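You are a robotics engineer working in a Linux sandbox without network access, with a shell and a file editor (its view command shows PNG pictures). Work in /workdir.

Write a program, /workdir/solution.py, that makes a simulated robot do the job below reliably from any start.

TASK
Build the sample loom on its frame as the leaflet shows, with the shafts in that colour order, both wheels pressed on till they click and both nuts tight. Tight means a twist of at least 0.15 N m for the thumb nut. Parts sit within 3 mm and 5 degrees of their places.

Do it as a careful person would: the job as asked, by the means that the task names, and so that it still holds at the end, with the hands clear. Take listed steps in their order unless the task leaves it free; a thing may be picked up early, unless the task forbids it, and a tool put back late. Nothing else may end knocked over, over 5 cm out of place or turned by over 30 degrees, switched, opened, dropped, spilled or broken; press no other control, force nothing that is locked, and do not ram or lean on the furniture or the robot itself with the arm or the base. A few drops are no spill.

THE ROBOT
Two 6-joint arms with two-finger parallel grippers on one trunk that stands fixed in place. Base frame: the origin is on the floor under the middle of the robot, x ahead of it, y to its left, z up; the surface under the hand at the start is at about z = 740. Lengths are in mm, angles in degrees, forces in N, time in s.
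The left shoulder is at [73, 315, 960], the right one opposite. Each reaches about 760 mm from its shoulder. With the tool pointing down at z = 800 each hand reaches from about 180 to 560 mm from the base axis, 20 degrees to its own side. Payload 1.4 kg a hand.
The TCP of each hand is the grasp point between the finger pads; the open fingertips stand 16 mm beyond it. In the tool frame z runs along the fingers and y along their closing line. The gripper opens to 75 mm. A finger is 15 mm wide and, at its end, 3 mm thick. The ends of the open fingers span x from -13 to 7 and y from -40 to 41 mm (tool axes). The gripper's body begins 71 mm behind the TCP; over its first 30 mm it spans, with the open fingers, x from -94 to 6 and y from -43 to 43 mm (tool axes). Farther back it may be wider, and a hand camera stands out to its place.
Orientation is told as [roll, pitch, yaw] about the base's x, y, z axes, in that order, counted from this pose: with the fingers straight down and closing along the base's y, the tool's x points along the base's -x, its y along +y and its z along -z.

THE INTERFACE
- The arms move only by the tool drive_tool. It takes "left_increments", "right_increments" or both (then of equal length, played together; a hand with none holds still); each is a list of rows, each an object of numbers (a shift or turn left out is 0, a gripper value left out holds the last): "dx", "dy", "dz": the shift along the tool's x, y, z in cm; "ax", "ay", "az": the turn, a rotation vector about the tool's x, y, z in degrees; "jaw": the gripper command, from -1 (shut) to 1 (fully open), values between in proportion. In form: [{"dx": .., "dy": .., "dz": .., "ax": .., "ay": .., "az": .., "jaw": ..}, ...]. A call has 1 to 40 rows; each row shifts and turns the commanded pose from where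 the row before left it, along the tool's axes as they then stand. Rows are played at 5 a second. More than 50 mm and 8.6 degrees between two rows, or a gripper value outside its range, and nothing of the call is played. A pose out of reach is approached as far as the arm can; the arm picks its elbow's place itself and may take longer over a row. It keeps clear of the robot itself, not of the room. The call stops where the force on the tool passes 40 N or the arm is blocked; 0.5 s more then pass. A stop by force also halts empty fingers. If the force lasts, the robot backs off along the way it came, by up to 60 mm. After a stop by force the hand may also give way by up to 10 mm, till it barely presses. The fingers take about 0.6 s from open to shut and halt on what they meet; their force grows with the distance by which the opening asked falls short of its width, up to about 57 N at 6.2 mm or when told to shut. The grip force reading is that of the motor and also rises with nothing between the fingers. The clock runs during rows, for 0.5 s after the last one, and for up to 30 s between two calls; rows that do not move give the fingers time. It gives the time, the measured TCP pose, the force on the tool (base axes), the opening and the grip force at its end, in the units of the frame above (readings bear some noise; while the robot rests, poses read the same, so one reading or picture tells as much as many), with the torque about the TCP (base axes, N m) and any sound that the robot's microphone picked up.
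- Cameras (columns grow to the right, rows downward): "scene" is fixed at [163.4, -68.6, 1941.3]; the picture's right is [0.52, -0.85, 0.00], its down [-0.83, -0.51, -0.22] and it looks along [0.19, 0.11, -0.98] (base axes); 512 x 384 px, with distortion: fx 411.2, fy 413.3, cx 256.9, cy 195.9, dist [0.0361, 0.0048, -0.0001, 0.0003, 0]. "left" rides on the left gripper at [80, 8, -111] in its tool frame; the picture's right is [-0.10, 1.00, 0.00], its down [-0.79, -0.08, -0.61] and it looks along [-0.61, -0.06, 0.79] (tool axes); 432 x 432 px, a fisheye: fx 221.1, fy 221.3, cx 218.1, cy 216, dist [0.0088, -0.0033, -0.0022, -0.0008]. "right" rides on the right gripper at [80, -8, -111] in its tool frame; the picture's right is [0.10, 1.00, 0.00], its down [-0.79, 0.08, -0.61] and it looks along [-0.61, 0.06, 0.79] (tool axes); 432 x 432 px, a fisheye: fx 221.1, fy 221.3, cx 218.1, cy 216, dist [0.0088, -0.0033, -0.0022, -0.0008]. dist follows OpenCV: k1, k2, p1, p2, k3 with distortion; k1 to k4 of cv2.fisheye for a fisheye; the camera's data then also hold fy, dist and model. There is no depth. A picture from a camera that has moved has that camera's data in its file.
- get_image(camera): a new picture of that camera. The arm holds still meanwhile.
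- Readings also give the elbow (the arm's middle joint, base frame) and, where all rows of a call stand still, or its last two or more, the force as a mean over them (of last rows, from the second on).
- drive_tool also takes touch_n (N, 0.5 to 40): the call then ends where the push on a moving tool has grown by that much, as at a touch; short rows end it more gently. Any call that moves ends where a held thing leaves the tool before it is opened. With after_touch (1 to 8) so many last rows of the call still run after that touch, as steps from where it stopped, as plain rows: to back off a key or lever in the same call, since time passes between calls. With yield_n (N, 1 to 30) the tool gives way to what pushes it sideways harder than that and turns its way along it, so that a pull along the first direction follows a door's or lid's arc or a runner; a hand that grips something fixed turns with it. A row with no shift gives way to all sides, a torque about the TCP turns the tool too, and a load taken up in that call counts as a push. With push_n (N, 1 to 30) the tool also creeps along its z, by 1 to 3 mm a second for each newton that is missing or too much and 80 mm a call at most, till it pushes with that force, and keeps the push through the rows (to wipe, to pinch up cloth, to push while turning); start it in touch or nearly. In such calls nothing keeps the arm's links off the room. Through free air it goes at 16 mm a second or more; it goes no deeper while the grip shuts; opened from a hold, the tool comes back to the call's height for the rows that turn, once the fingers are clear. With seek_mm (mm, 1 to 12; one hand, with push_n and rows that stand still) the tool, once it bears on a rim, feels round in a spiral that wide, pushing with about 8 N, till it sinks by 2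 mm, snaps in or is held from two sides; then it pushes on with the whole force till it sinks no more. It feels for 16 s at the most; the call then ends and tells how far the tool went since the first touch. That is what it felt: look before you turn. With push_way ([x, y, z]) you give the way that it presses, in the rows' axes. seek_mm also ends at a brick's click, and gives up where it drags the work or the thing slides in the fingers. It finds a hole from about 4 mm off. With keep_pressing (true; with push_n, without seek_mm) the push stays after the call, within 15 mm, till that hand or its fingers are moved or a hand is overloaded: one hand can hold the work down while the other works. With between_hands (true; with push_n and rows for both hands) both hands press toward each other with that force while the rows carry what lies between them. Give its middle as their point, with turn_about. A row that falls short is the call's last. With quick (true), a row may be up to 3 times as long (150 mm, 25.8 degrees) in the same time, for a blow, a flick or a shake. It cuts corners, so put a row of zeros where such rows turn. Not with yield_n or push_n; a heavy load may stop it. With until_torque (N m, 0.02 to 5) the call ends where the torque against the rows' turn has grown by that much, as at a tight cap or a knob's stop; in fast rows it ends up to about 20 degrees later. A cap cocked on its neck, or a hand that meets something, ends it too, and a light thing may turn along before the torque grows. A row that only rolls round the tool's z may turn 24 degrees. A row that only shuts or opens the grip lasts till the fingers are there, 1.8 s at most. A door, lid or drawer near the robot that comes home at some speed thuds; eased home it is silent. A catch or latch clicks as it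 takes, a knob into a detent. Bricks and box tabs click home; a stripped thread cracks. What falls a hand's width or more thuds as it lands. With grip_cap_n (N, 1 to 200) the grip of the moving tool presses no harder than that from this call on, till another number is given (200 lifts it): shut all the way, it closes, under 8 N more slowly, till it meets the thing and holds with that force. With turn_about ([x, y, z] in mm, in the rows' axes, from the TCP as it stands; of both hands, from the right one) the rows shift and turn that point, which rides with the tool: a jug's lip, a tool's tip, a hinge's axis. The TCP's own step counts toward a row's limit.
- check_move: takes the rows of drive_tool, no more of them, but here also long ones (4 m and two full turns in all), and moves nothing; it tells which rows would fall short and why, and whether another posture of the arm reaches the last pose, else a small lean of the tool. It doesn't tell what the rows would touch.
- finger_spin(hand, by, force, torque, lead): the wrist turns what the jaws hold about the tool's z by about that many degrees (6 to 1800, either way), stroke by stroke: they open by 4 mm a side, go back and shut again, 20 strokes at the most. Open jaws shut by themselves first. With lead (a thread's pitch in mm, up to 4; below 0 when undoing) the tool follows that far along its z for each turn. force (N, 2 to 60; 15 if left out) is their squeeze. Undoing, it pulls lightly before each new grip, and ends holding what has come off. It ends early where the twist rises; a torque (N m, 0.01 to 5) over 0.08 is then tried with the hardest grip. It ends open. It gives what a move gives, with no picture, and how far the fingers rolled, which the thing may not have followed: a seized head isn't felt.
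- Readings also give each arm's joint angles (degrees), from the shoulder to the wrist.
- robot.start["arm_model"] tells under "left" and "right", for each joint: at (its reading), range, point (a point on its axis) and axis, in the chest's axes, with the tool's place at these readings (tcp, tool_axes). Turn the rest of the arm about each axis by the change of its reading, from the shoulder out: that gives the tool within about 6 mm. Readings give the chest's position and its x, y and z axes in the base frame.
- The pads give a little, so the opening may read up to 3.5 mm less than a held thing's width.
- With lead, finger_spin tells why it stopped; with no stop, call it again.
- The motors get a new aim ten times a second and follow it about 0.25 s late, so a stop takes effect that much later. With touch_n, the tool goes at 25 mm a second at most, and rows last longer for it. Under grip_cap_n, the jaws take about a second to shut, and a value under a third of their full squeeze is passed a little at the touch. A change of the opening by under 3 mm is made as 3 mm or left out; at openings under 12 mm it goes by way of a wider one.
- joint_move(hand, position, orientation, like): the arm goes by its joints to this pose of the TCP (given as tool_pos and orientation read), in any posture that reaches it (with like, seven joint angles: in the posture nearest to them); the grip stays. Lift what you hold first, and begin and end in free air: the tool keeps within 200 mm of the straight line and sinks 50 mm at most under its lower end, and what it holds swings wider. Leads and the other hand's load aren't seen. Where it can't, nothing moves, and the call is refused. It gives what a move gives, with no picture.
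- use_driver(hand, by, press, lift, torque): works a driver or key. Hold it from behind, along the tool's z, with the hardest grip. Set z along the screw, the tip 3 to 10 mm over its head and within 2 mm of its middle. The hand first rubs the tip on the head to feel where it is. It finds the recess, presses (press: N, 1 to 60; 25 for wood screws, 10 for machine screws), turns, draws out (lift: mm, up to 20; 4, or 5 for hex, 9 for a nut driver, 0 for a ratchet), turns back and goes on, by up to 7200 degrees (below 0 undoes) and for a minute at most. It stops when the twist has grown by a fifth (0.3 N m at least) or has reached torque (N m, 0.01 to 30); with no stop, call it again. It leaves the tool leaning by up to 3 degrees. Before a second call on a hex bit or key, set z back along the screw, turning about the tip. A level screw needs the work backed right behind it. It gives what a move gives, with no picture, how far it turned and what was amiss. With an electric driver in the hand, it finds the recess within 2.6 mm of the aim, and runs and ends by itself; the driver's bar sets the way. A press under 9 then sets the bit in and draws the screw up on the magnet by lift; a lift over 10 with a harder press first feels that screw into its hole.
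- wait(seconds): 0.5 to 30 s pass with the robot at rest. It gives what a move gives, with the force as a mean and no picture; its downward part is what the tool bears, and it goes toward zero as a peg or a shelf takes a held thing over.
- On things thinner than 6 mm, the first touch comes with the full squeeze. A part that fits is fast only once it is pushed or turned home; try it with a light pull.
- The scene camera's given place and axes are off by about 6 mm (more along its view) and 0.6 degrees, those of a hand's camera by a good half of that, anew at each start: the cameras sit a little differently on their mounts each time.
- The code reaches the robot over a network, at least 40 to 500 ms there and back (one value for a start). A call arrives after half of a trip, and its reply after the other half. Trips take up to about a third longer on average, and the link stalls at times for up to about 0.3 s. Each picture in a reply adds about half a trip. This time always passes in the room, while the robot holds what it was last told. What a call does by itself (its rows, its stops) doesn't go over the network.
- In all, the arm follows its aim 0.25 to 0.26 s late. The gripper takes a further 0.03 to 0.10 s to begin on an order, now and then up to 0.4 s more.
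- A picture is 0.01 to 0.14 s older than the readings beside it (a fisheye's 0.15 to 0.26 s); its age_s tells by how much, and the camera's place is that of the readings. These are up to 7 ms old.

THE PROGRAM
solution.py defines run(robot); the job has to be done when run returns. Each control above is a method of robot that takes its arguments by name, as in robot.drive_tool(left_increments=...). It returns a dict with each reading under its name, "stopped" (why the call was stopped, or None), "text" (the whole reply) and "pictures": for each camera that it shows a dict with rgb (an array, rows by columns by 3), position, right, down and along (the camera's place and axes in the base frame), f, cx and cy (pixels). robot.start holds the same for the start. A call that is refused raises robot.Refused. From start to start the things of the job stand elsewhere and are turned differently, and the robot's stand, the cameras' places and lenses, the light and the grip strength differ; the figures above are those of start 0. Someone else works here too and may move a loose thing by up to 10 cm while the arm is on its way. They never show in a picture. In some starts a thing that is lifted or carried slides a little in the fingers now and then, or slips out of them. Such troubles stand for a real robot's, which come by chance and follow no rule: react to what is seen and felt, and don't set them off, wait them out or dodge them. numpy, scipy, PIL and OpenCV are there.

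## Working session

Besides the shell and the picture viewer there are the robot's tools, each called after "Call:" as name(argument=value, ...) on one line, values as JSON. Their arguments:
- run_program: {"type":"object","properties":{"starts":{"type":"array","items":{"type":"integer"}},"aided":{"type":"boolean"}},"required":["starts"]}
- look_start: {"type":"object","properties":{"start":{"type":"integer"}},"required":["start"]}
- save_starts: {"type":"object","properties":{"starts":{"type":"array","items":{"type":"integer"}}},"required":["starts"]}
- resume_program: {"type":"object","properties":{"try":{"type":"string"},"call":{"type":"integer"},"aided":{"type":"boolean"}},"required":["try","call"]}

Start 0 reads:
time_s: 0.0
left_tool_pos: [201.3, 517.5, 985.3]
left_orientation: [1.0, -0.1, 0.2]
left_wrist_force: [-0.3, -0.1, -0.2]
left_torque: [0.04, -0.01, -0.02]
left_gripper_width: 75.0
left_gripper_force: 0.0
left_joint angles: [-49.2, 2.1, 0.0, 101.2, 75.8, 90.6, -49.0]
left_elbow: [79.0, 323.1, 1223.8]
right_tool_pos: [268.6, -41.6, 985.9]
right_orientation: [0.4, 0.1, 0.3]
right_wrist_force: [0.0, 0.2, 0.6]
right_torque: [0.0, -0.01, -0.02]
right_gripper_width: 75.0
right_gripper_force: 0.1
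right_joint angles: [45.5, 19.7, 0.0, 80.1, 80.0, 89.6, 45.2]
right_elbow: [136.0, -222.0, 1209.0]
chest position: [-0.1, 0.1, 960.1]
chest axes: [[1.0, 0.0, 0.0], [0.0, 1.0, 0.0], [0.0, 0.0, 1.0]]
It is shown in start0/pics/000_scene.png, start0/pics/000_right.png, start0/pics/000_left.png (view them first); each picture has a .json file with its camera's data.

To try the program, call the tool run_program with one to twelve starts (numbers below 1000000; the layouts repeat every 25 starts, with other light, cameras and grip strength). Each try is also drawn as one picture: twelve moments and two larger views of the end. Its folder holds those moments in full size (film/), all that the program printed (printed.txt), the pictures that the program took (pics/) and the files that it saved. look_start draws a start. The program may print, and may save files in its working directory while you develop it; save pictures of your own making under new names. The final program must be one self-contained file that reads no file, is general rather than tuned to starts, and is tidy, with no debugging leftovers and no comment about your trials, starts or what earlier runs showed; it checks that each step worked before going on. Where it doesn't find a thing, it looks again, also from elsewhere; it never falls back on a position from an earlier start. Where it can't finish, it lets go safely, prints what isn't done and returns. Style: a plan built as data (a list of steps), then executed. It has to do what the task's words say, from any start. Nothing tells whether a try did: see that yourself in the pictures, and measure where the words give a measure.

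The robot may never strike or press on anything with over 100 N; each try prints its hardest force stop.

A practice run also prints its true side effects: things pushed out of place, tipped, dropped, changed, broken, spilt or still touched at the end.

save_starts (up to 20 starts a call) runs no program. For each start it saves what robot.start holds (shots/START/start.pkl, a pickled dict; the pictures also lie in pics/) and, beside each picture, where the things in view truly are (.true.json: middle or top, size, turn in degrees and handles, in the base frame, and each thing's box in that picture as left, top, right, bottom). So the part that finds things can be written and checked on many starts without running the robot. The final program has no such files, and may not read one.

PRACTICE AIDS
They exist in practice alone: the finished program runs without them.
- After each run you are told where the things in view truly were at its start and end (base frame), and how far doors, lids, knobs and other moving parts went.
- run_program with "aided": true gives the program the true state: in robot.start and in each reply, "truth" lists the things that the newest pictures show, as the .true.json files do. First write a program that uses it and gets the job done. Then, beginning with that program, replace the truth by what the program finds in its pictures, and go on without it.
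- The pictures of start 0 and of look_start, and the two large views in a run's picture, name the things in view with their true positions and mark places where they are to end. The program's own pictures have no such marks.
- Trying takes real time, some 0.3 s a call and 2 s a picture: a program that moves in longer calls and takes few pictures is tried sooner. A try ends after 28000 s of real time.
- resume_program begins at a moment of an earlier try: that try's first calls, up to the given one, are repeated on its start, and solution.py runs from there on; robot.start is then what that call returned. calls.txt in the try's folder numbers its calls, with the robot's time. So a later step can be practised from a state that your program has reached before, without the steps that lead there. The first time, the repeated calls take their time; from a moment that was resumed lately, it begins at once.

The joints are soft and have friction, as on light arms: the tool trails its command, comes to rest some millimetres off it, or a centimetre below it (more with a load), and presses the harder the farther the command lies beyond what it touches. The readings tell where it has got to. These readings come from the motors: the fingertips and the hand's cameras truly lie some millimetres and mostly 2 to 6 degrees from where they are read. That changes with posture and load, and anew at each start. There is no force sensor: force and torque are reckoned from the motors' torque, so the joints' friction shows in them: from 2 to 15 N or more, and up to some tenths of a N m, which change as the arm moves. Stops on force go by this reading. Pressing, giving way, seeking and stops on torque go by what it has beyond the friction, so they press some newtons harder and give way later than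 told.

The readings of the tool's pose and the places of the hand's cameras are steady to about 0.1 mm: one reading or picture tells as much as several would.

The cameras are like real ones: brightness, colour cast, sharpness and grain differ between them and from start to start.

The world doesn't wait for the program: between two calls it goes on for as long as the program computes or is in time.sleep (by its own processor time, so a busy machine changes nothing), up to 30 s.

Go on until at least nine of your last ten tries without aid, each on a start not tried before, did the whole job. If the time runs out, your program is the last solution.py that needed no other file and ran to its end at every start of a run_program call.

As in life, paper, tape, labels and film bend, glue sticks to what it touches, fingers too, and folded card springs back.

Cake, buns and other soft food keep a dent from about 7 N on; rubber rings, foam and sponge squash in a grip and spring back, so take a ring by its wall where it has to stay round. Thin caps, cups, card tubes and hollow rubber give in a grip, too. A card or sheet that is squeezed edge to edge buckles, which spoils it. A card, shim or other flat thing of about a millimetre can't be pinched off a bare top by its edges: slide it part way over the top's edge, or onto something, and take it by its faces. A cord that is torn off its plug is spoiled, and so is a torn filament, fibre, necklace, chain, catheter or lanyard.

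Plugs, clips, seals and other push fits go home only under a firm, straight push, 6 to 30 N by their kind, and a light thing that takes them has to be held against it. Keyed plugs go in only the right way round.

```bash
cd /workdir; ls -laR . | head -50; cat start0/pics/*.json; nproc; free -g; python3 -c "import cv2, numpy, scipy; print(cv2.__version__, numpy.__version__, scipy.__version__)"
```

```text
.:
total 16
drwxr-xr-x  4 agent agent 4096 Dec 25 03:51 .
drwxr-xr-x 22 root  root  4096 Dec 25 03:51 ..
drwxr-xr-x  2 agent agent 4096 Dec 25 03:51 pics
drwxr-xr-x  3 agent agent 4096 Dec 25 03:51 start0

./pics:
total 8
drwxr-xr-x 2 agent agent 4096 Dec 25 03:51 .
drwxr-xr-x 4 agent agent 4096 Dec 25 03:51 ..

./start0:
total 12
drwxr-xr-x 3 agent agent 4096 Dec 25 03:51 .
drwxr-xr-x 4 agent agent 4096 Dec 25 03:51 ..
drwxr-xr-x 2 agent agent 4096 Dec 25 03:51 pics

./start0/pics:
total 840
drwxr-xr-x 2 agent agent   4096 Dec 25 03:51 .
drwxr-xr-x 3 agent agent   4096 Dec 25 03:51 ..
-rw-r--r-- 1 agent agent    275 Jan  1  1970 000_left.json
-rw-r--r-- 1 agent agent 280712 Jan  1  1970 000_left.png
-rw-r--r-- 1 agent agent    273 Jan  1  1970 000_right.json
-rw-r--r-- 1 agent agent 255503 Jan  1  1970 000_right.png
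-rw-r--r-- 1 agent agent    272 Jan  1  1970 000_scene.json
-rw-r--r-- 1 agent agent 298435 Jan  1  1970 000_scene.png
{"position": [120.3, 522.6, 1095.4], "right": [0.0907, 0.9958, 0.0177], "down": [0.7862, -0.0825, 0.6124], "along": [0.6113, -0.0417, -0.7903], "f": 221.1, "cx": 218.1, "cy": 216.0, "fy": 221.3, "dist": [0.0088, -0.0033, -0.0022, -0.0008], "model": "fisheye", "age_s": 0.167}{"position": [188.9, -51.7, 1096.4], "right": [-0.1053, 0.9944, 0.0077], "down": [0.7882, 0.0787, 0.6105], "along": [0.6064, 0.0704, -0.792], "f": 221.1, "cx": 218.1, "cy": 216.0, "fy": 221.3, "dist": [0.0088, -0.0033, -0.0022, -0.0008], "model": "fisheye", "age_s": 0.193}{"position": [163.4, -68.6, 1941.3], "right": [0.52, -0.8542, 0.0], "down": [-0.8332, -0.5072, -0.2204], "along": [0.1883, 0.1146, -0.9754], "f": 411.2, "cx": 256.9, "cy": 195.9, "fy": 413.3, "dist": [0.0361, 0.0048, -0.0001, 0.0003, 0], "model": "radial", "age_s": 0.097}2
               total        used        free      shared  buff/cache   available
Mem:               3           0           3           0           0           3
Swap:              0           0           0
4.12.0 2.3.5 1.16.1
```

View /workdir/start0/pics/000_scene.png

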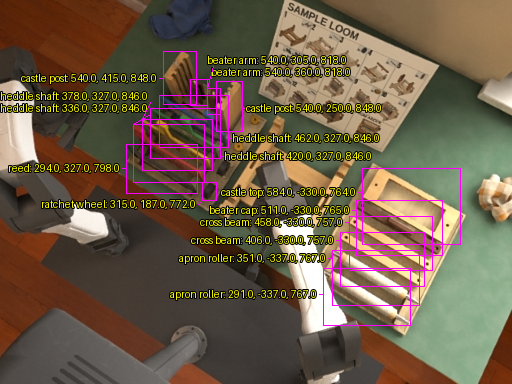

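View /workdir/start0/pics/000_right.png

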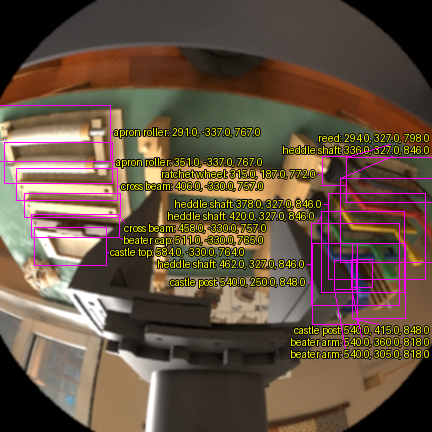

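View /workdir/start0/pics/000_left.png

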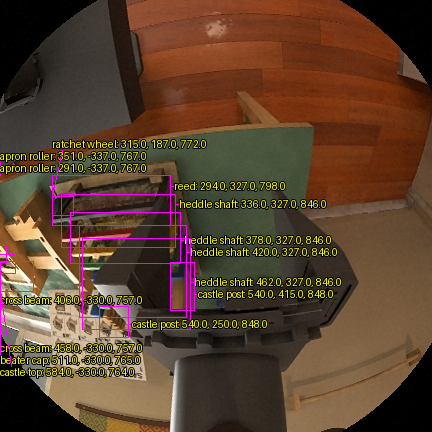

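Call:
save_starts(starts=[0,1,2,3,4,5,6,7,8,9])

```text
shots/0: start.pkl, pics/000_scene.true.json, pics/000_right.true.json, pics/000_left.true.json
shots/1: start.pkl, pics/000_scene.true.json, pics/000_right.true.json, pics/000_left.true.json
shots/2: start.pkl, pics/000_scene.true.json, pics/000_right.true.json, pics/000_left.true.json
shots/3: start.pkl, pics/000_scene.true.json, pics/000_right.true.json, pics/000_left.true.json
shots/4: start.pkl, pics/000_scene.true.json, pics/000_right.true.json, pics/000_left.true.json
shots/5: start.pkl, pics/000_scene.true.json, pics/000_right.true.json, pics/000_left.true.json
shots/6: start.pkl, pics/000_scene.true.json, pics/000_right.true.json, pics/000_left.true.json
shots/7: start.pkl, pics/000_scene.true.json, pics/000_right.true.json, pics/000_left.true.json
shots/8: start.pkl, pics/000_scene.true.json, pics/000_right.true.json, pics/000_left.true.json
shots/9: start.pkl, pics/000_scene.true.json, pics/000_right.true.json, pics/000_left.true.json
```

```bash
cd /workdir; ls -R shots/0; cat shots/0/pics/000_scene.true.json; python3 -c "
import pickle
s=pickle.load(open('shots/0/start.pkl','rb'))
for k,v in s.items():
    if k!='pictures': print(k, v)
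for k,v in s['pictures'].items():
    print(k, {a:(b if a!='rgb' else b.shape) for a,b in v.items()})
"
```

```text
shots/0:
pics
start.pkl

shots/0/pics:
000_left.json
000_left.png
000_left.true.json
000_right.json
000_right.png
000_right.true.json
000_scene.json
000_scene.png
000_scene.true.json
{"time_s": 0.0, "things": [{"name": "heddle shaft", "centre": [336.0, 327.0, 846.0], "size": [216.0, 14.0, 188.0], "yaw": -90.0, "tilt": 0, "foot_top_z": [752.0, 940.0], "box": [133, 124, 204, 182]}, {"name": "heddle shaft", "centre": [378.0, 327.0, 846.0], "size": [216.0, 14.0, 188.0], "yaw": -90.0, "tilt": 0, "foot_top_z": [752.0, 940.0], "box": [142, 119, 212, 170]}, {"name": "heddle shaft", "centre": [420.0, 327.0, 846.0], "size": [216.0, 14.0, 188.0], "yaw": -90.0, "tilt": 0, "foot_top_z": [752.0, 940.0], "box": [150, 108, 220, 158]}, {"name": "heddle shaft", "centre": [462.0, 327.0, 846.0], "size": [216.0, 14.0, 188.0], "yaw": -90.0, "tilt": 0, "foot_top_z": [752.0, 940.0], "box": [159, 95, 228, 147]}, {"name": "reed", "centre": [294.0, 327.0, 798.0], "size": [216.0, 8.0, 93.0], "yaw": -90.0, "tilt": 0, "foot_top_z": [752.0, 845.0], "box": [126, 144, 197, 193]}, {"name": "castle post", "centre": [540.0, 415.0, 848.0], "size": [24.0, 88.0, 193.0], "yaw": -90.0, "tilt": 0, "foot_top_z": [752.0, 945.0], "box": [163, 51, 196, 104]}, {"name": "beater arm", "centre": [540.0, 360.0, 818.0], "size": [24.0, 26.0, 132.0], "yaw": -90.0, "tilt": 0, "foot_top_z": [752.0, 884.0], "box": [190, 79, 207, 105]}, {"name": "castle post", "centre": [540.0, 250.0, 848.0], "size": [24.0, 88.0, 193.0], "yaw": 90.0, "tilt": 0, "foot_top_z": [752.0, 945.0], "box": [216, 81, 242, 131]}, {"name": "beater arm", "centre": [540.0, 305.0, 818.0], "size": [24.0, 26.0, 132.0], "yaw": 90.0, "tilt": 0, "foot_top_z":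 [752.0, 884.0], "box": [207, 88, 220, 114]}, {"name": "apron roller", "centre": [291.0, -337.0, 767.0], "size": [30.0, 30.0, 267.0], "yaw": 180.0, "tilt": 90, "foot_top_z": [749.0, 785.0], "box": [323, 268, 410, 325]}, {"name": "cross beam", "centre": [406.0, -330.0, 757.0], "size": [250.0, 22.0, 18.0], "yaw": -90.0, "tilt": 0, "foot_top_z": [748.0, 766.0], "box": [340, 232, 424, 286]}, {"name": "apron roller", "centre": [351.0, -337.0, 767.0], "size": [30.0, 30.0, 267.0], "yaw": 180.0, "tilt": 90, "foot_top_z": [749.0, 785.0], "box": [332, 250, 419, 305]}, {"name": "cross beam", "centre": [458.0, -330.0, 757.0], "size": [250.0, 22.0, 18.0], "yaw": -90.0, "tilt": 0, "foot_top_z": [748.0, 766.0], "box": [349, 216, 432, 270]}, {"name": "beater cap", "centre": [511.0, -330.0, 765.0], "size": [256.0, 24.0, 34.0], "yaw": -90.0, "tilt": 0, "foot_top_z": [748.0, 782.0], "box": [356, 200, 442, 255]}, {"name": "castle top", "centre": [584.0, -330.0, 764.0], "size": [256.0, 102.0, 12.0], "yaw": -90.0, "tilt": 0, "foot_top_z": [758.0, 770.0], "box": [362, 168, 460, 244]}, {"name": "ratchet wheel", "centre": [315.0, 187.0, 772.0], "size": [48.0, 48.0, 18.0], "yaw": 0.0, "tilt": 90, "foot_top_z": [746.0, 798.0], "box": [202, 182, 216, 200]}]}stopped None
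text time_s: 0.0
left_tool_pos: [201.3, 517.5, 985.3]
left_orientation: [1.0, -0.1, 0.2]
left_wrist_force: [-0.3, -0.1, -0.2]
left_torque: [0.04, -0.01, -0.02]
left_gripper_width: 75.0
left_gripper_force: 0.0
left_joint angles: [-49.2, 2.1, 0.0, 101.2, 75.8, 90.6, -49.0]
left_elbow: [79.0, 323.1, 1223.8]
right_tool_pos: [268.6, -41.6, 985.9]
right_orientation: [0.4, 0.1, 0.3]
right_wrist_force: [0.0, 0.2, 0.6]
right_torque: [0.0, -0.01, -0.02]
right_gripper_width: 75.0
right_gripper_force: 0.1
right_joint angles: [45.5, 19.7, 0.0, 80.1, 80.0, 89.6, 45.2]
right_elbow: [136.0, -222.0, 1209.0]
chest position: [-0.1, 0.1, 960.1]
chest axes: [[1.0, 0.0, 0.0], [0.0, 1.0, 0.0], [0.0, 0.0, 1.0]]
time_s 0.0
left_tool_pos [201.3, 517.5, 985.3]
left_orientation [1.0, -0.1, 0.2]
left_wrist_force [-0.3, -0.1, -0.2]
left_torque [0.04, -0.01, -0.02]
left_gripper_width 75.0
left_gripper_force 0.0
left_joint angles [-49.2, 2.1, 0.0, 101.2, 75.8, 90.6, -49.0]
left_elbow [79.0, 323.1, 1223.8]
right_tool_pos [268.6, -41.6, 985.9]
right_orientation [0.4, 0.1, 0.3]
right_wrist_force [0.0, 0.2, 0.6]
right_torque [0.0, -0.01, -0.02]
right_gripper_width 75.0
right_gripper_force 0.1
right_joint angles [45.5, 19.7, 0.0, 80.1, 80.0, 89.6, 45.2]
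right_elbow [136.0, -222.0, 1209.0]
chest position [-0.1, 0.1, 960.1]
chest axes [[1.0, 0.0, 0.0], [0.0, 1.0, 0.0], [0.0, 0.0, 1.0]]
arm_model {'left': {'at': [-49.24, 2.13, 0.0, 101.23, 75.76, 90.58, -49.0], 'range': [[-148.0, 173.0], [-88.0, 118.0], [0.0, 0.0], [2.0, 175.0], [-88.0, 88.0], [2.0, 178.0], [-118.0, 118.0]], 'point': [[60.0, 300.0, -40.9], [73.1, 315.1, 0.0], [73.1, 315.1, 0.0], [79.5, 322.5, 263.8], [244.2, 513.6, 265.6], [270.7, 544.4, 192.2], [245.0, 515.1, 156.3]], 'axis': [[0.0, 0.0, -1.0], [-0.7574, 0.6529, 0.0], [0.0, 0.0, 0.0], [-0.7574, 0.6529, 0.0], [-0.7574, 0.6529, 0.0], [0.6529, 0.7573, 0.0155], [-0.0025, -0.0183, 0.9998]], 'slides': [False, False, False, False, False, False, False], 'tcp': [201.3, 517.3, 25.2], 'tool_axes': [[-1.0, -0.0041, -0.0026], [-0.0042, 0.9998, 0.0183], [0.0025, 0.0183, -0.9998]]}, 'right': {'at': [45.48, 19.66, 0.0, 80.09, 80.02, 89.6, 45.2], 'range': [[-148.0, 173.0], [-88.0, 118.0], [0.0, 0.0], [2.0, 175.0], [-88.0, 88.0], [2.0, 178.0], [-118.0, 118.0]], 'point': [[60.0, -300.0, -40.9], [74.0, -285.7, 0.0], [74.0, -285.7, 0.0], [136.3, -222.4, 248.6], [312.7, -43.0, 266.2], [340.6, -14.6, 192.4], [312.8, -42.5, 156.9]], 'axis': [[0.0, 0.0, 1.0], [-0.7131, 0.7011, 0.0], [0.0, 0.0, 0.0], [-0.7131, 0.7011, 0.0], [-0.7131, 0.7011, 0.0], [-0.7011, -0.7131, -0.004], [-0.0022, 0.0077, -1.0]], 'slides': [False, False, False, False, False, False, False], 'tcp': [268.6, -41.7, 26.0], 'tool_axes': [[-1.0, -0.0051, 0.0022], [-0.005, 1.0, 0.0077], [-0.0022, 0.0077, -1.0]]}}
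scene {'position': array([ 163.4,  -68.6, 1941.3]), 'right': array([ 0.52  , -0.8542,  0.    ]), 'down': array([-0.8332, -0.5072, -0.2204]), 'along': array([ 0.1883,  0.1146, -0.9754]), 'f': 411.2, 'cx': 256.9, 'cy': 195.9, 'fy': 413.3, 'dist': array([ 0.0361,  0.0048, -0.0001,  0.0003,  0.    ]), 'model': 'radial', 'age_s': 0.097, 'rgb': (384, 512, 3)}
right {'position': array([ 188.9,  -51.7, 1096.4]), 'right': array([-0.1053,  0.9944,  0.0077]), 'down': array([0.7882, 0.0787, 0.6105]), 'along': array([ 0.6064,  0.0704, -0.792 ]), 'f': 221.1, 'cx': 218.1, 'cy': 216.0, 'fy': 221.3, 'dist': array([ 0.0088, -0.0033, -0.0022, -0.0008]), 'model': 'fisheye', 'age_s': 0.193, 'rgb': (432, 432, 3)}
left {'position': array([ 120.3,  522.6, 1095.4]), 'right': array([0.0907, 0.9958, 0.0177]), 'down': array([ 0.7862, -0.0825,  0.6124]), 'along': array([ 0.6113, -0.0417, -0.7903]), 'f': 221.1, 'cx': 218.1, 'cy': 216.0, 'fy': 221.3, 'dist': array([ 0.0088, -0.0033, -0.0022, -0.0008]), 'model': 'fisheye', 'age_s': 0.167, 'rgb': (432, 432, 3)}
```

```bash
cd /workdir; mkdir -p v; python3 -c "
import pickle,cv2,numpy as np
ims=[]
for i in range(10):
    s=pickle.load(open(f'shots/{i}/start.pkl','rb'))
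    ims.append(s['pictures']['scene']['rgb'][:,:,::-1])
cv2.imwrite('v/s0.png',cv2.resize(ims[0],None,fx=3,fy=3,interpolation=cv2.INTER_CUBIC))
cv2.imwrite('v/all.png',np.vstack([np.hstack(ims[i*3+1:i*3+4]) for i in range(3)]))
"
```

```text
(no output)
```

View /workdir/v/s0.png

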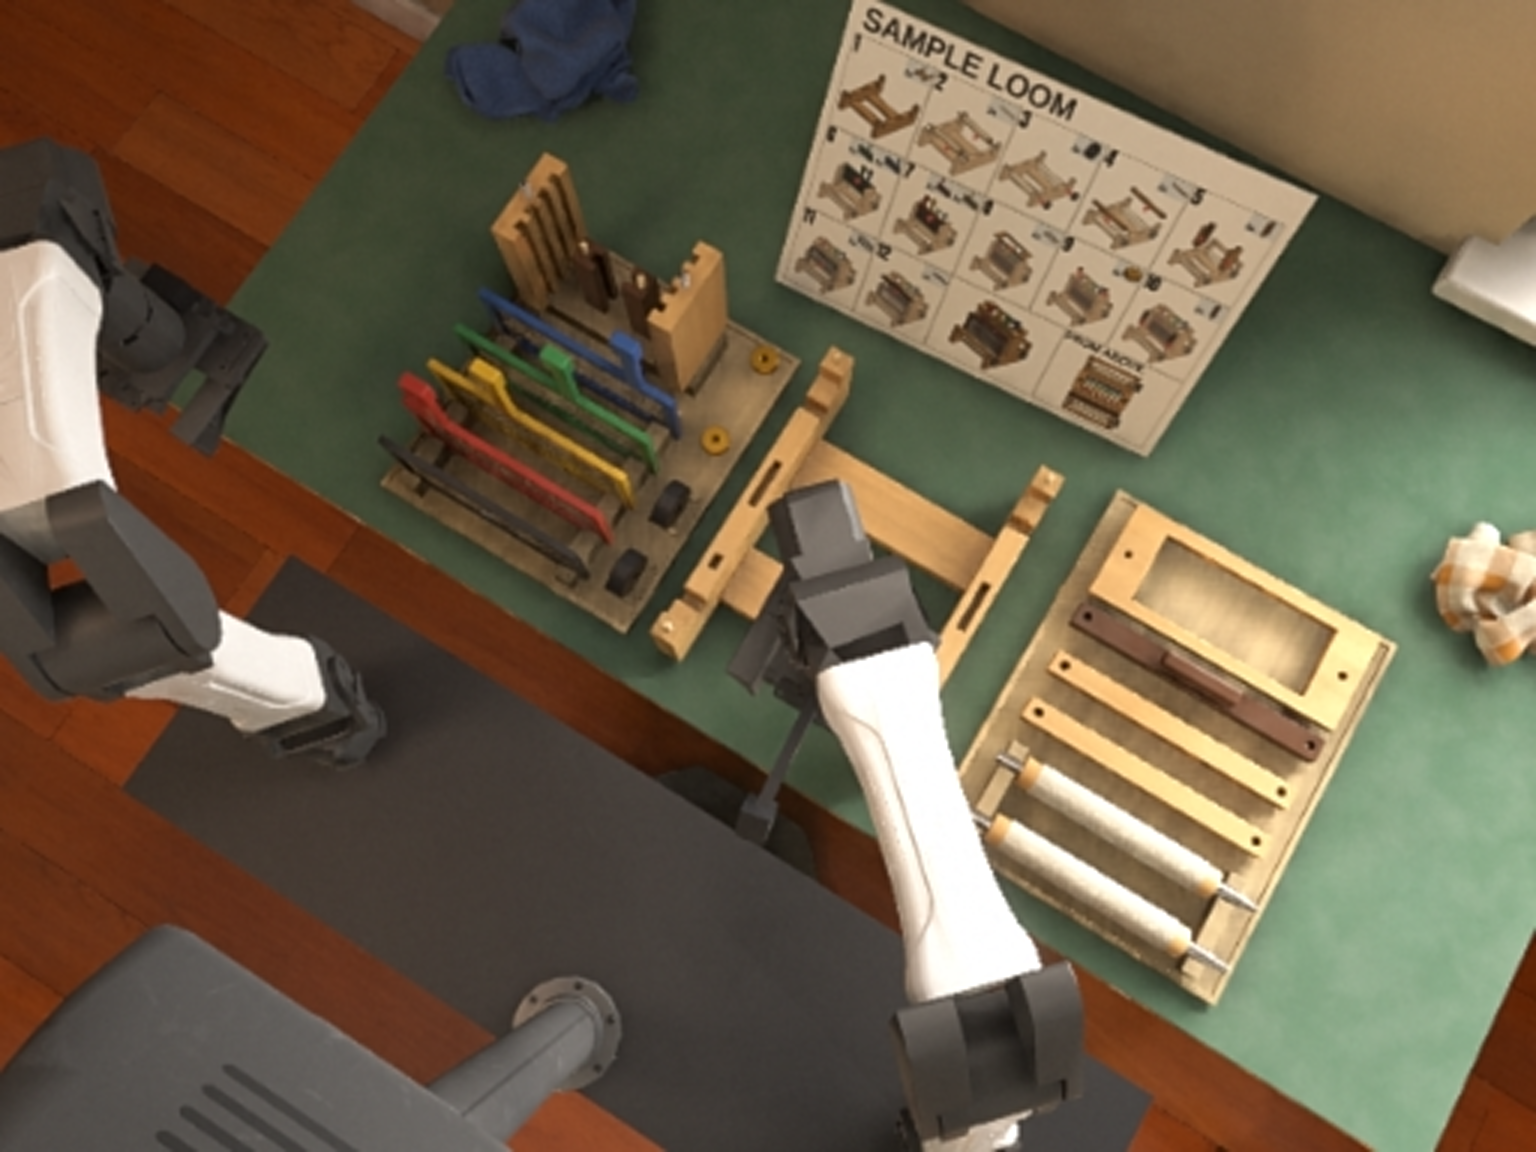

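View /workdir/v/all.png

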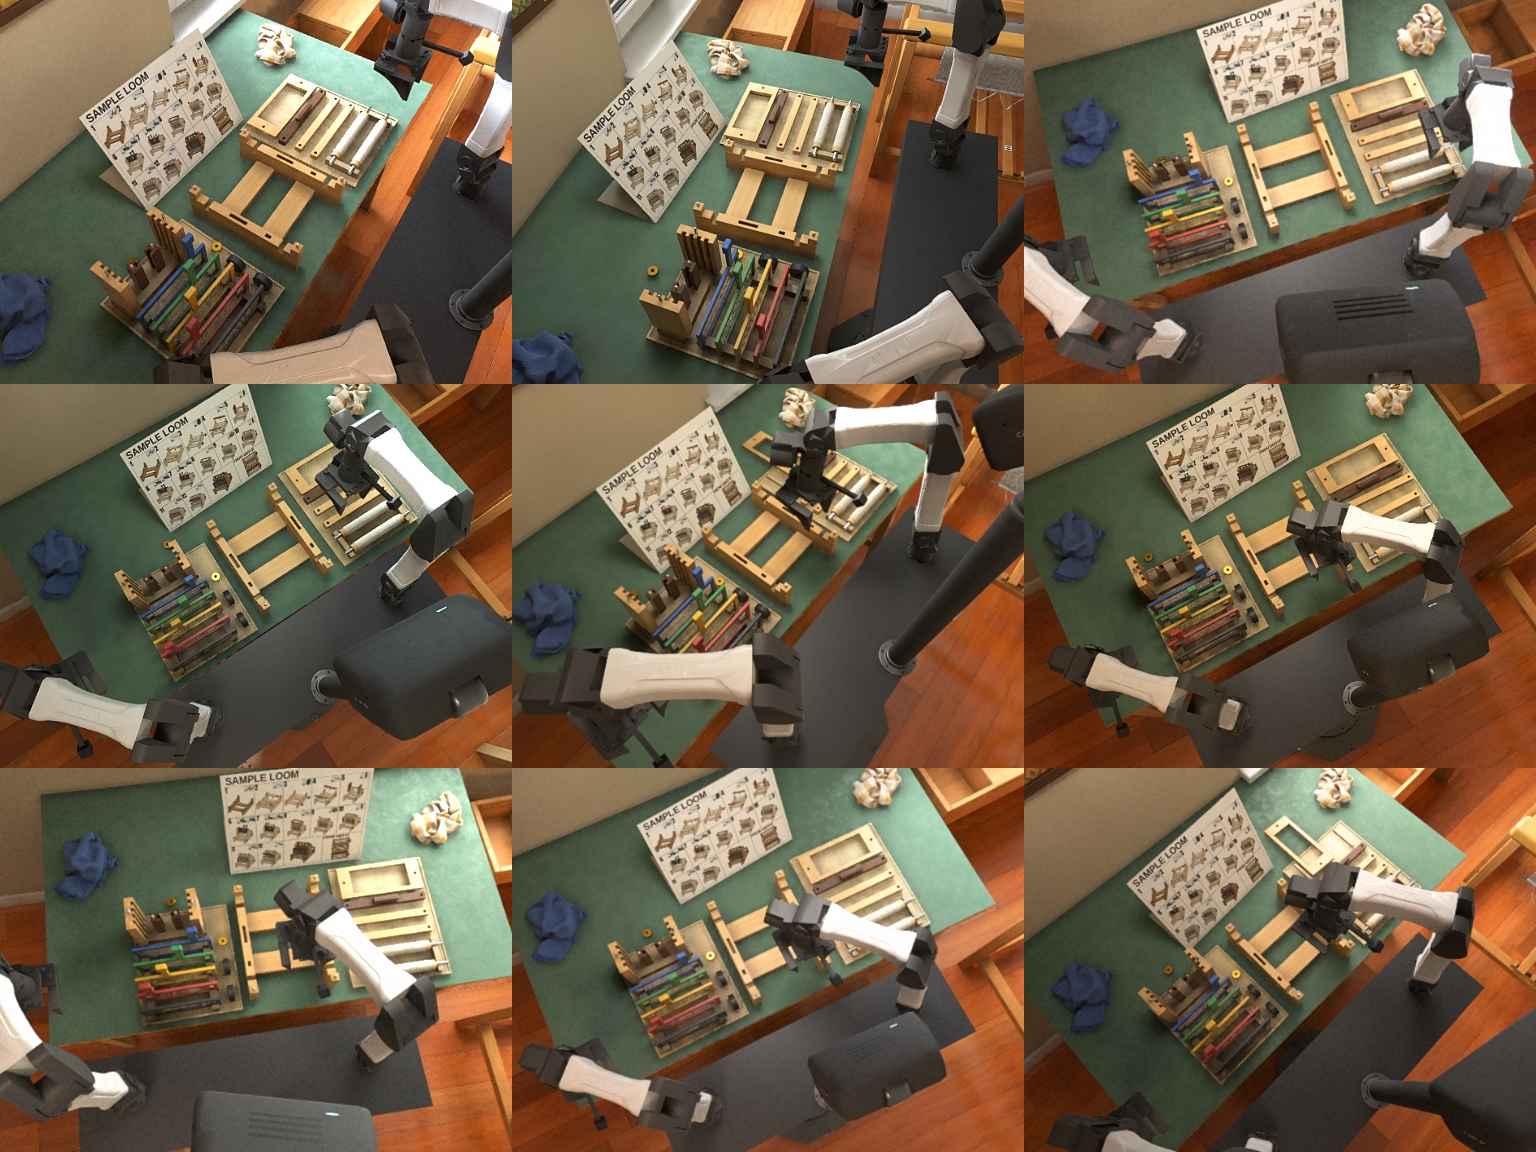

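Call:
save_starts(starts=[10,11,12,13,14,15,16,17,18,19,20,21,22,23,24])

```text
shots/10: start.pkl, pics/000_scene.true.json, pics/000_right.true.json, pics/000_left.true.json
shots/11: start.pkl, pics/000_scene.true.json, pics/000_right.true.json, pics/000_left.true.json
shots/12: start.pkl, pics/000_scene.true.json, pics/000_right.true.json, pics/000_left.true.json
shots/13: start.pkl, pics/000_scene.true.json, pics/000_right.true.json, pics/000_left.true.json
shots/14: start.pkl, pics/000_scene.true.json, pics/000_right.true.json, pics/000_left.true.json
shots/15: start.pkl, pics/000_scene.true.json, pics/000_right.true.json, pics/000_left.true.json
shots/16: start.pkl, pics/000_scene.true.json, pics/000_right.true.json, pics/000_left.true.json
shots/17: start.pkl, pics/000_scene.true.json, pics/000_right.true.json, pics/000_left.true.json
shots/18: start.pkl, pics/000_scene.true.json, pics/000_right.true.json, pics/000_left.true.json
shots/19: start.pkl, pics/000_scene.true.json, pics/000_right.true.json, pics/000_left.true.json
shots/20: start.pkl, pics/000_scene.true.json, pics/000_right.true.json, pics/000_left.true.json
shots/21: start.pkl, pics/000_scene.true.json, pics/000_right.true.json, pics/000_left.true.json
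shots/22: start.pkl, pics/000_scene.true.json, pics/000_right.true.json, pics/000_left.true.json
shots/23: start.pkl, pics/000_scene.true.json, pics/000_right.true.json, pics/000_left.true.json
shots/24: start.pkl, pics/000_scene.true.json, pics/000_right.true.json, pics/000_left.true.json
```

Call:
look_start(start=3)

```text
time_s: 0.0
left_tool_pos: [245.6, 483.6, 983.4]
left_orientation: [0.8, 0.2, 0.1]
left_wrist_force: [-0.3, -0.5, 0.5]
left_torque: [-0.03, 0.01, 0.01]
left_gripper_width: 74.9
left_gripper_force: 0.0
left_joint angles: [-38.2, 4.4, 0.0, 99.2, 76.0, 90.7, -38.1]
left_elbow: [91.9, 325.0, 1222.9]
right_tool_pos: [279.8, -442.5, 984.5]
right_orientation: [-0.6, 0.2, -0.2]
right_wrist_force: [-0.3, 0.1, 0.5]
right_torque: [-0.01, -0.01, 0.01]
right_gripper_width: 74.9
right_gripper_force: 0.0
right_joint angles: [-28.1, 5.9, 0.0, 97.4, 76.6, 90.6, -27.9]
right_elbow: [101.9, -322.0, 1222.9]
chest position: [-0.2, -0.1, 960.0]
chest axes: [[1.0, 0.0004, 0.0], [-0.0004, 1.0, 0.0], [0.0, 0.0, 1.0]]
pictures: runs/003_start3/pics/000_scene.png, runs/003_start3/pics/000_right.png, runs/003_start3/pics/000_left.png
```

```bash
cd /workdir; python3 -c "
import pickle,cv2,numpy as np,json
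for i in range(25):
    T={}
    for c in ['scene','left','right']:
        for t in json.load(open(f'shots/{i}/pics/000_{c}.true.json'))['things']:
            T[(t['name'],tuple(t['centre']))]=t
    print(i, '; '.join(f\"{k[0].split()[-1]} {[int(x) for x in k[1]]} {t['yaw']:.0f}\" for k,t in sorted(T.items()) if k[0] in ('castle top','reed','ratchet wheel','thumb nut','apron roller','castle post') or k[0] not in ('heddle shaft','beater arm','cross beam','beater cap')))
ims=[]
for i in range(25):
    s=pickle.load(open(f'shots/{i}/start.pkl','rb'))
    ims.append(s['pictures']['scene']['rgb'][:,:,::-1])
    print(i,s['pictures']['scene']['position'],s['pictures']['scene']['f'],s['left_tool_pos'],s['right_tool_pos'],s['chest position'], s['pictures']['left']['f'], s['pictures']['right']['f'])
cv2.imwrite('v/all.png',np.vstack([np.hstack(ims[i*4+9:i*4+13]) for i in range(4)]))
"
```

```text
0 roller [291, -337, 767] 180; roller [351, -337, 767] 180; post [540, 250, 848] 90; post [540, 415, 848] -90; top [584, -330, 764] -90; wheel [315, 187, 772] 0; reed [294, 327, 798] -90
1 roller [341, -387, 767] 180; roller [401, -387, 767] 180; post [597, 204, 848] 87; post [606, 369, 848] -93; top [634, -380, 764] -90; wheel [369, 154, 772] -3; reed [355, 294, 798] -93
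2 roller [341, -436, 767] -180; roller [401, -436, 767] -180; post [575, 134, 848] 88; post [582, 299, 848] -92; top [634, -430, 764] -90; wheel [348, 81, 772] -2; reed [333, 222, 798] -92
3 roller [289, -451, 767] -180; roller [349, -451, 767] -180; post [529, 159, 848] 89; post [531, 324, 848] -91; top [582, -445, 764] -90; wheel [303, 100, 772] -1; reed [284, 240, 798] -91
4 roller [241, -437, 767] 180; roller [301, -437, 767] 180; post [468, 145, 848] 89; post [472, 310, 848] -91; top [534, -430, 764] -90; wheel [242, 87, 772] -1; reed [224, 228, 798] -91
5 roller [291, -436, 767] -180; roller [351, -436, 767] -180; post [527, 317, 848] -89; post [530, 152, 848] 91; top [670, -429, 756] 177; wheel [307, 85, 772] 1; reed [283, 224, 798] -89
6 roller [291, -386, 767] -180; roller [351, -386, 767] -180; post [528, 369, 848] -90; post [529, 204, 848] 90; top [584, -380, 764] -90; wheel [304, 139, 772] 0; reed [282, 279, 798] -90
7 roller [291, -486, 767] -180; roller [351, -486, 767] -180; post [516, 258, 848] -89; post [518, 93, 848] 91; top [584, -480, 764] -90; wheel [294, 26, 772] 1; reed [271, 166, 798] -89
8 roller [291, -387, 767] 180; roller [351, -387, 767] 180; post [526, 358, 848] -89; post [528, 193, 848] 91; top [584, -380, 764] -90; wheel [304, 127, 772] 1; reed [281, 267, 798] -89
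9 roller [291, -487, 767] 180; roller [351, -487, 767] 180; post [539, 270, 848] -89; post [541, 105, 848] 91; top [676, -442, 756] 178; wheel [318, 38, 772] 1; reed [294, 177, 798] -89
10 roller [241, -337, 767] 180; roller [301, -337, 767] 180; post [490, 250, 848] 90; post [490, 415, 848] -90; top [534, -330, 764] -90; wheel [265, 187, 772] 0; reed [244, 327, 798] -90
11 roller [341, -486, 767] -180; roller [401, -486, 767] -180; post [587, 95, 848] 89; post [589, 260, 848] -91; top [634, -480, 764] -90; wheel [362, 34, 772] -1; reed [342, 174, 798] -91
12 roller [291, -537, 767] 180; roller [351, -537, 767] 180; post [526, 225, 848] -88; post [532, 60, 848] 92; top [584, -530, 764] -90; wheel [310, -11, 772] 2; reed [283, 128, 798] -88
13 roller [337, -474, 767] 179; roller [397, -474, 767] 179; post [586, 94, 848] 88; post [592, 259, 848] -92; top [630, -471, 764] -91; wheel [359, 39, 772] -2; reed [343, 180, 798] -92; nut [521, 34, 756] -92
14 roller [341, -387, 767] 180; roller [401, -387, 767] 180; post [570, 187, 848] 88; post [577, 352, 848] -92; top [634, -380, 764] -90; wheel [343, 134, 772] -2; reed [328, 274, 798] -92
15 roller [341, -486, 767] -180; roller [401, -486, 767] -180; post [574, 275, 848] -89; post [576, 110, 848] 91; top [634, -480, 764] -90; wheel [352, 45, 772] 1; reed [329, 184, 798] -89
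16 roller [291, -486, 767] -180; roller [351, -486, 767] -180; post [523, 101, 848] 87; post [532, 266, 848] -93; top [584, -480, 764] -90; wheel [296, 51, 772] -3; reed [282, 192, 798] -93
17 roller [337, -442, 767] 179; roller [397, -442, 767] 179; post [608, 133, 848] 90; post [608, 298, 848] -90; top [630, -439, 764] -91; wheel [384, 70, 772] 0; reed [362, 210, 798] -90
18 roller [241, -437, 767] 180; roller [301, -437, 767] 180; post [490, 150, 848] 90; post [490, 315, 848] -90; top [534, -430, 764] -90; wheel [265, 87, 772] 0; reed [244, 227, 798] -90
19 roller [241, -387, 767] 180; roller [301, -387, 767] 180; post [479, 201, 848] 87; post [487, 366, 848] -93; top [631, -352, 757] 166; wheel [251, 149, 772] -3; reed [237, 290, 798] -93
20 roller [291, -437, 767] 180; roller [351, -437, 767] 180; post [529, 311, 848] -89; post [533, 146, 848] 91; top [584, -430, 764] -90; wheel [310, 77, 772] 1; reed [285, 217, 798] -89
21 roller [291, -486, 767] -180; roller [351, -486, 767] -180; post [538, 96, 848] 90; post [538, 261, 848] -90; top [670, -460, 756] -5; wheel [314, 32, 772] 0; reed [292, 172, 798] -90
22 roller [291, -337, 767] 180; roller [351, -337, 767] 180; post [535, 238, 848] 90; post [535, 403, 848] -90; top [584, -330, 764] -90; wheel [310, 175, 772] 0; reed [289, 315, 798] -90
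23 roller [341, -436, 767] -180; roller [401, -436, 767] -180; post [585, 142, 848] 90; post [585, 307, 848] -90; top [634, -430, 764] -90; wheel [360, 80, 772] 0; reed [339, 220, 798] -90
24 roller [241, -487, 767] 180; roller [301, -487, 767] 180; post [482, 87, 848] 88; post [487, 252, 848] -92; top [534, -480, 764] -90; wheel [256, 30, 772] -2; reed [238, 171, 798] -92
0 [ 163.4  -68.6 1941.3] 411.2 [201.3, 517.5, 985.3] [268.6, -41.6, 985.9] [-0.1, 0.1, 960.1] 221.1 221.1
1 [ 148.   531.1 1777.2] 453.7 [227.4, 497.8, 1032.3] [289.1, -419.9, 981.6] [0.1, -0.1, 960.2] 221.1 221.1
2 [ 279.1  587.3 1762.5] 451.0 [252.5, 477.0, 981.7] [273.9, -449.6, 984.0] [-0.1, 0.1, 959.9] 221.1 221.1
3 [  27.    61.4 1938.4] 414.4 [245.6, 483.6, 983.4] [279.8, -442.5, 984.5] [-0.2, -0.1, 960.0] 221.1 221.1
4 [  74.9  164.1 1950.5] 395.0 [245.6, 482.9, 1018.7] [305.5, -299.8, 1019.3] [0.1, 0.1, 960.1] 221.1 221.1
5 [   3.6  438.4 1780.5] 393.1 [245.5, 478.2, 1028.5] [304.8, -131.6, 985.1] [-0.1, -0.0, 960.1] 221.1 221.1
6 [ -18.2  225.1 2248.6] 513.1 [226.5, 505.2, 983.4] [263.2, -75.3, 985.2] [0.0, 0.1, 959.9] 221.1 221.1
7 [  64.    15.3 1961.6] 417.6 [271.7, 455.6, 983.2] [291.7, -161.6, 985.3] [0.2, -0.1, 960.2] 221.1 221.1
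8 [  14.8  154.3 2270.5] 513.1 [228.5, 501.8, 982.9] [260.1, -80.6, 1027.1] [0.1, 0.0, 960.1] 221.1 221.1
9 [ 165.2  167.6 1906.9] 369.1 [266.4, 458.5, 982.6] [291.6, -160.3, 1028.5] [0.3, 0.1, 959.9] 221.1 221.1
10 [-174.9 -754.5 1956.4] 513.1 [293.6, 320.3, 984.6] [305.5, -300.5, 984.3] [0.0, -0.0, 960.0] 221.1 221.1
11 [ 210.8   81.2 1967. ] 361.0 [268.3, 457.9, 983.9] [259.4, -470.3, 986.1] [0.0, 0.0, 959.9] 221.1 221.1
12 [-149.8 -898.6 1478.4] 407.0 [284.2, 433.1, 1015.5] [325.7, -222.9, 985.3] [0.2, -0.1, 959.9] 221.1 221.1
13 [ -64.7 -989.8 1173.8] 406.2 [265.0, 455.6, 1022.8] [302.3, -138.6, 985.5] [-0.0, -0.2, 959.9] 221.1 221.1
14 [-1132.5  1200.6  2111.3] 513.1 [232.5, 499.1, 983.8] [288.6, -424.2, 1009.0] [-0.1, -0.0, 960.0] 221.1 221.1
15 [ 130.5  554.  1753.2] 354.9 [264.7, 459.3, 1014.9] [262.7, -465.6, 983.7] [0.1, -0.0, 960.0] 221.1 221.1
16 [-127.7 -754.9 2066.9] 510.2 [265.9, 459.7, 984.8] [260.5, -467.0, 983.8] [0.1, -0.1, 959.9] 221.1 221.1
17 [ -65.4 -889.5 1938.6] 499.5 [253.9, 472.4, 983.2] [269.9, -451.2, 981.9] [0.0, -0.0, 959.9] 221.1 221.1
18 [  82.8  241.4 1914.7] 389.4 [246.3, 483.2, 1016.6] [305.6, -299.9, 1017.3] [-0.1, 0.0, 960.0] 221.1 221.1
19 [-101.5 -775.2 1986.7] 487.2 [287.8, 271.4, 984.4] [305.2, -300.3, 983.4] [0.1, -0.0, 960.0] 221.1 221.1
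20 [ 215.1  569.2 1777.3] 452.4 [250.8, 478.8, 983.6] [252.0, -102.1, 1025.2] [-0.1, -0.1, 959.8] 221.1 221.1
21 [ -56.8  362.9 1760.3] 432.5 [270.0, 456.6, 983.2] [294.7, -155.1, 985.2] [-0.0, 0.0, 960.0] 221.1 221.1
22 [ -72.2 -655.  2049. ] 494.5 [207.3, 517.0, 983.8] [301.0, -395.2, 982.3] [-0.1, -0.1, 960.1] 221.1 221.1
23 [  21.9  408.7 1788.3] 369.7 [251.3, 476.8, 983.4] [274.6, -448.0, 1007.8] [0.1, -0.0, 960.1] 221.1 221.1
24 [-124.1  629.4 2070.6] 513.1 [272.6, 454.8, 983.2] [305.2, -301.2, 984.2] [0.2, -0.1, 959.9] 221.1 221.1
```

View /workdir/v/all.png

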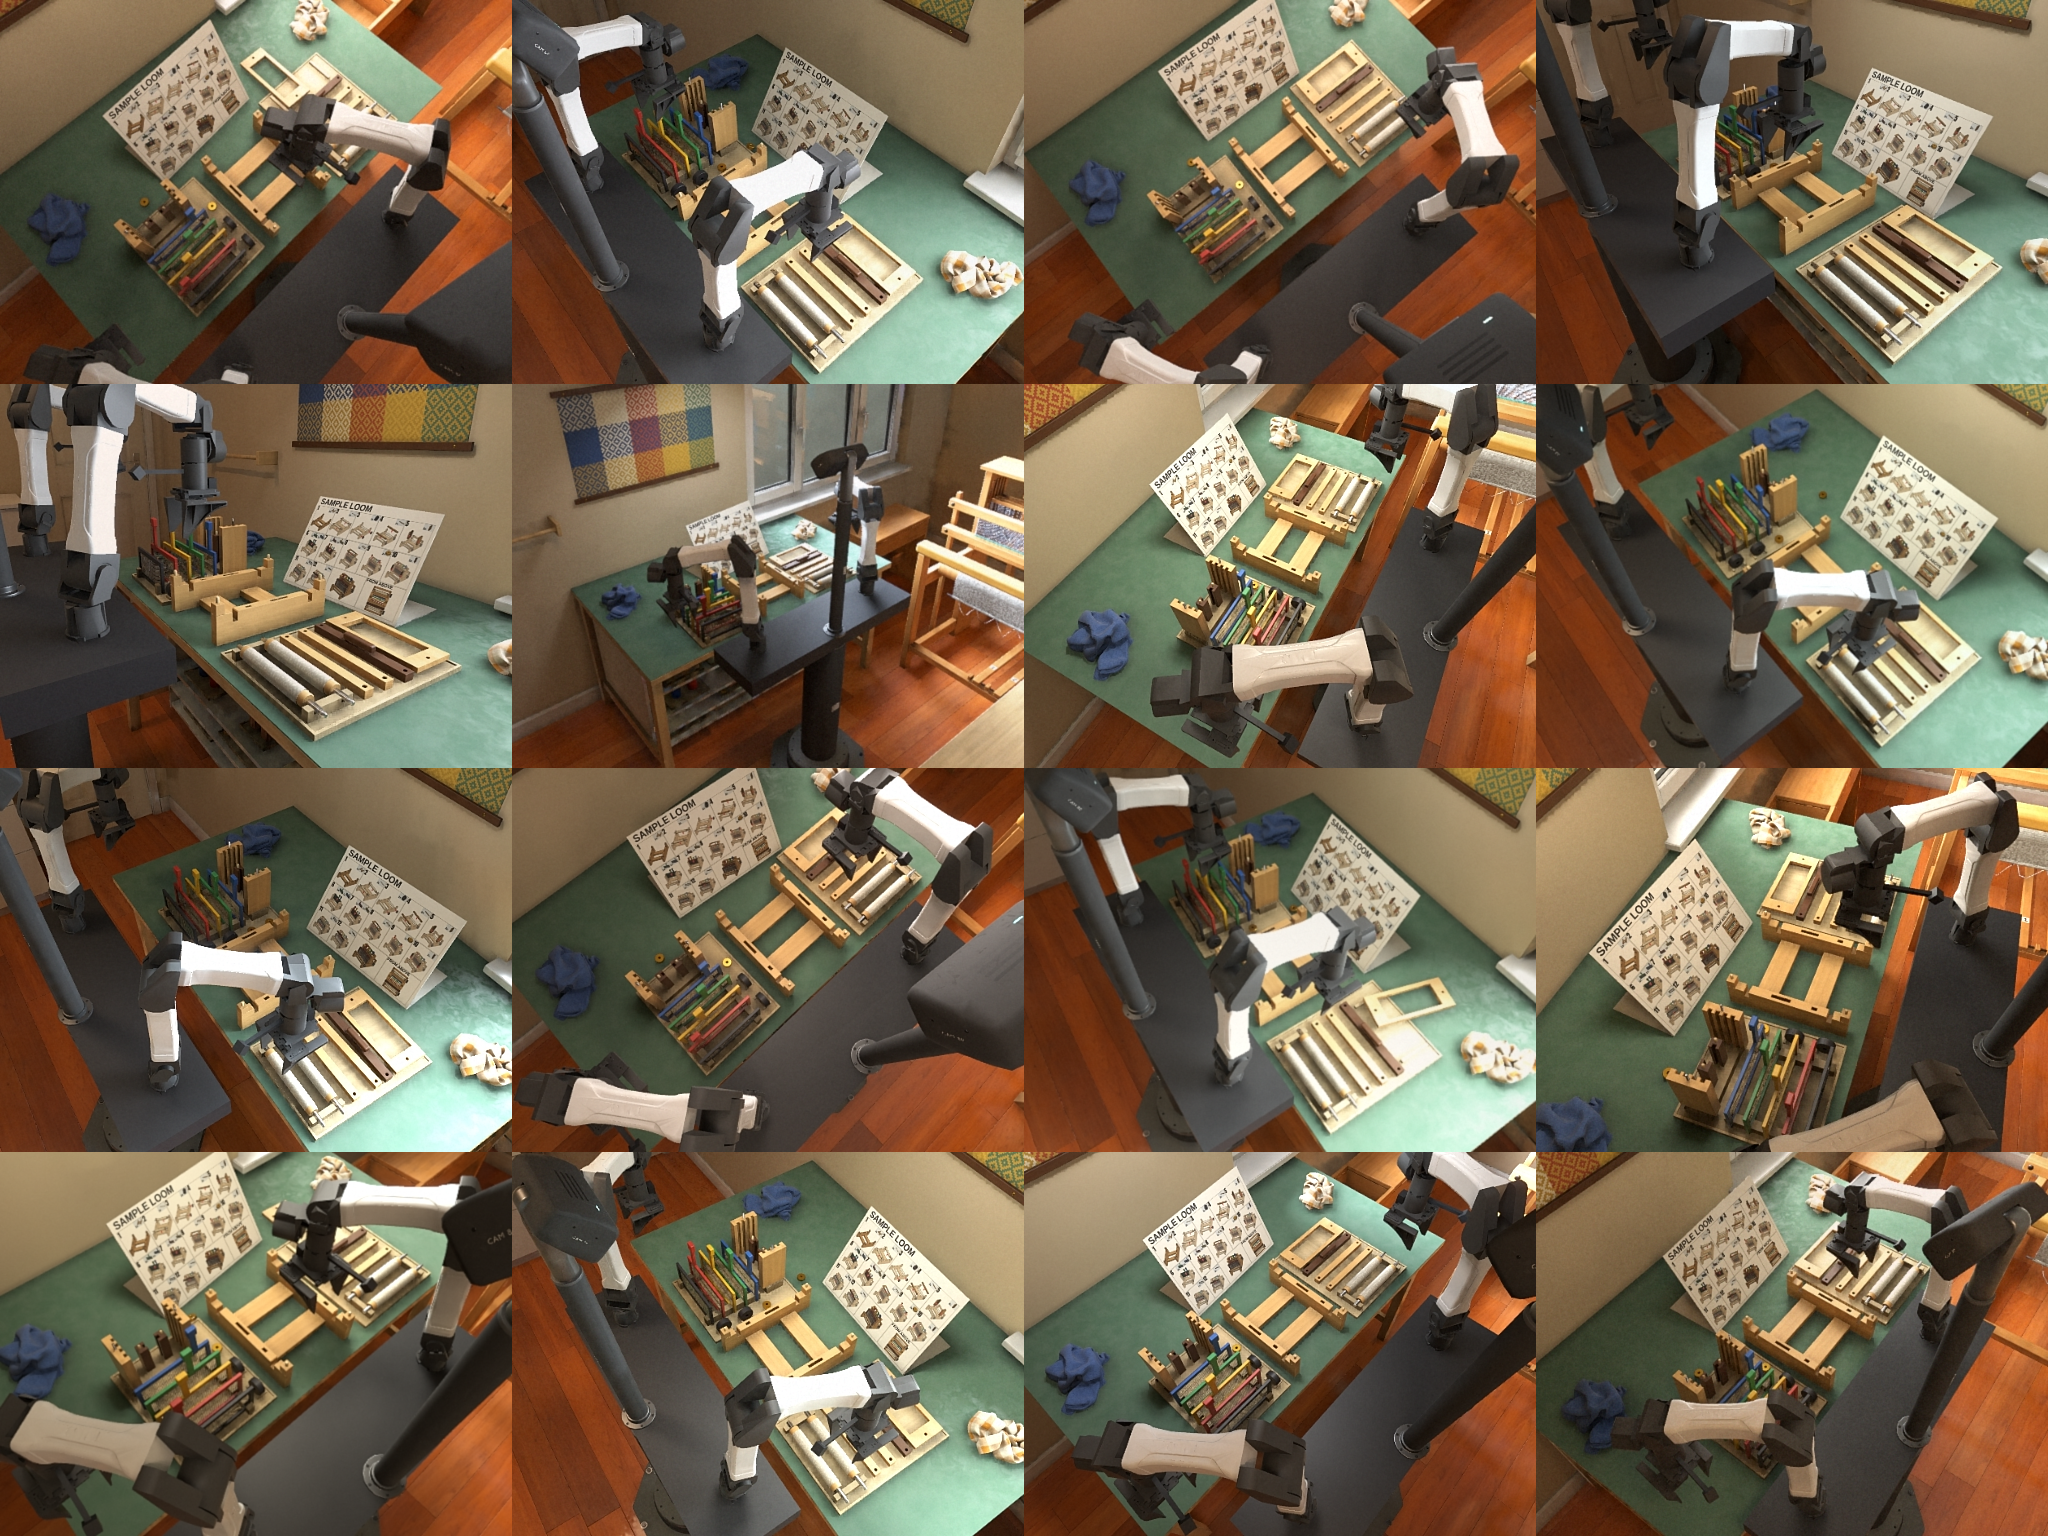

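```bash
cd /workdir; python3 -c "
import pickle,cv2,numpy as np
s=pickle.load(open(f'shots/0/start.pkl','rb'))
s2=pickle.load(open(f'shots/3/start.pkl','rb'))
im=np.vstack([np.hstack([q['pictures'][c]['rgb'][:,:,::-1] for c in ('left','right')]) for q in (s,s2)])
cv2.imwrite('v/a.png',cv2.resize(im,None,fx=1.6,fy=1.6,interpolation=cv2.INTER_CUBIC))
p=s['pictures']['scene']
def ray(p,u,v):
    x=(u-p['cx'])/p['f'];y=(v-p['cy'])/p['fy']
    return p['right']*x+p['down']*y+p['along']
for u,v in [(778,280),(1145,455),(665,650),(840,375)]:
    r=ray(p,u/3,v/3); print(p['position']+r*(740-p['position'][2])/r[2])
for u,v in [(855,-3),(1315,195)]:
    r=ray(p,u/3,v/3); 
    for z in (850,900,950,1000): print(z,p['position']+r*(z-p['position'][2])/r[2])
"
```

```text
[682.88885053 238.55990389 740.        ]
[ 712.73982252 -182.56831423  740.        ]
[287.46565404 129.05239258 740.        ]
[625.22353062 128.2297035  740.        ]
850 [941.72831238 304.85674409 850.        ]
900 [906.06770978 287.74610797 900.        ]
950 [870.40710717 270.63547184 950.        ]
1000 [ 834.74650457  253.52483571 1000.        ]
850 [ 984.80698298 -191.10417614  850.        ]
900 [ 947.17264856 -185.49141264  900.        ]
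950 [ 909.53831414 -179.87864914  950.        ]
1000 [ 871.90397973 -174.26588564 1000.        ]
```

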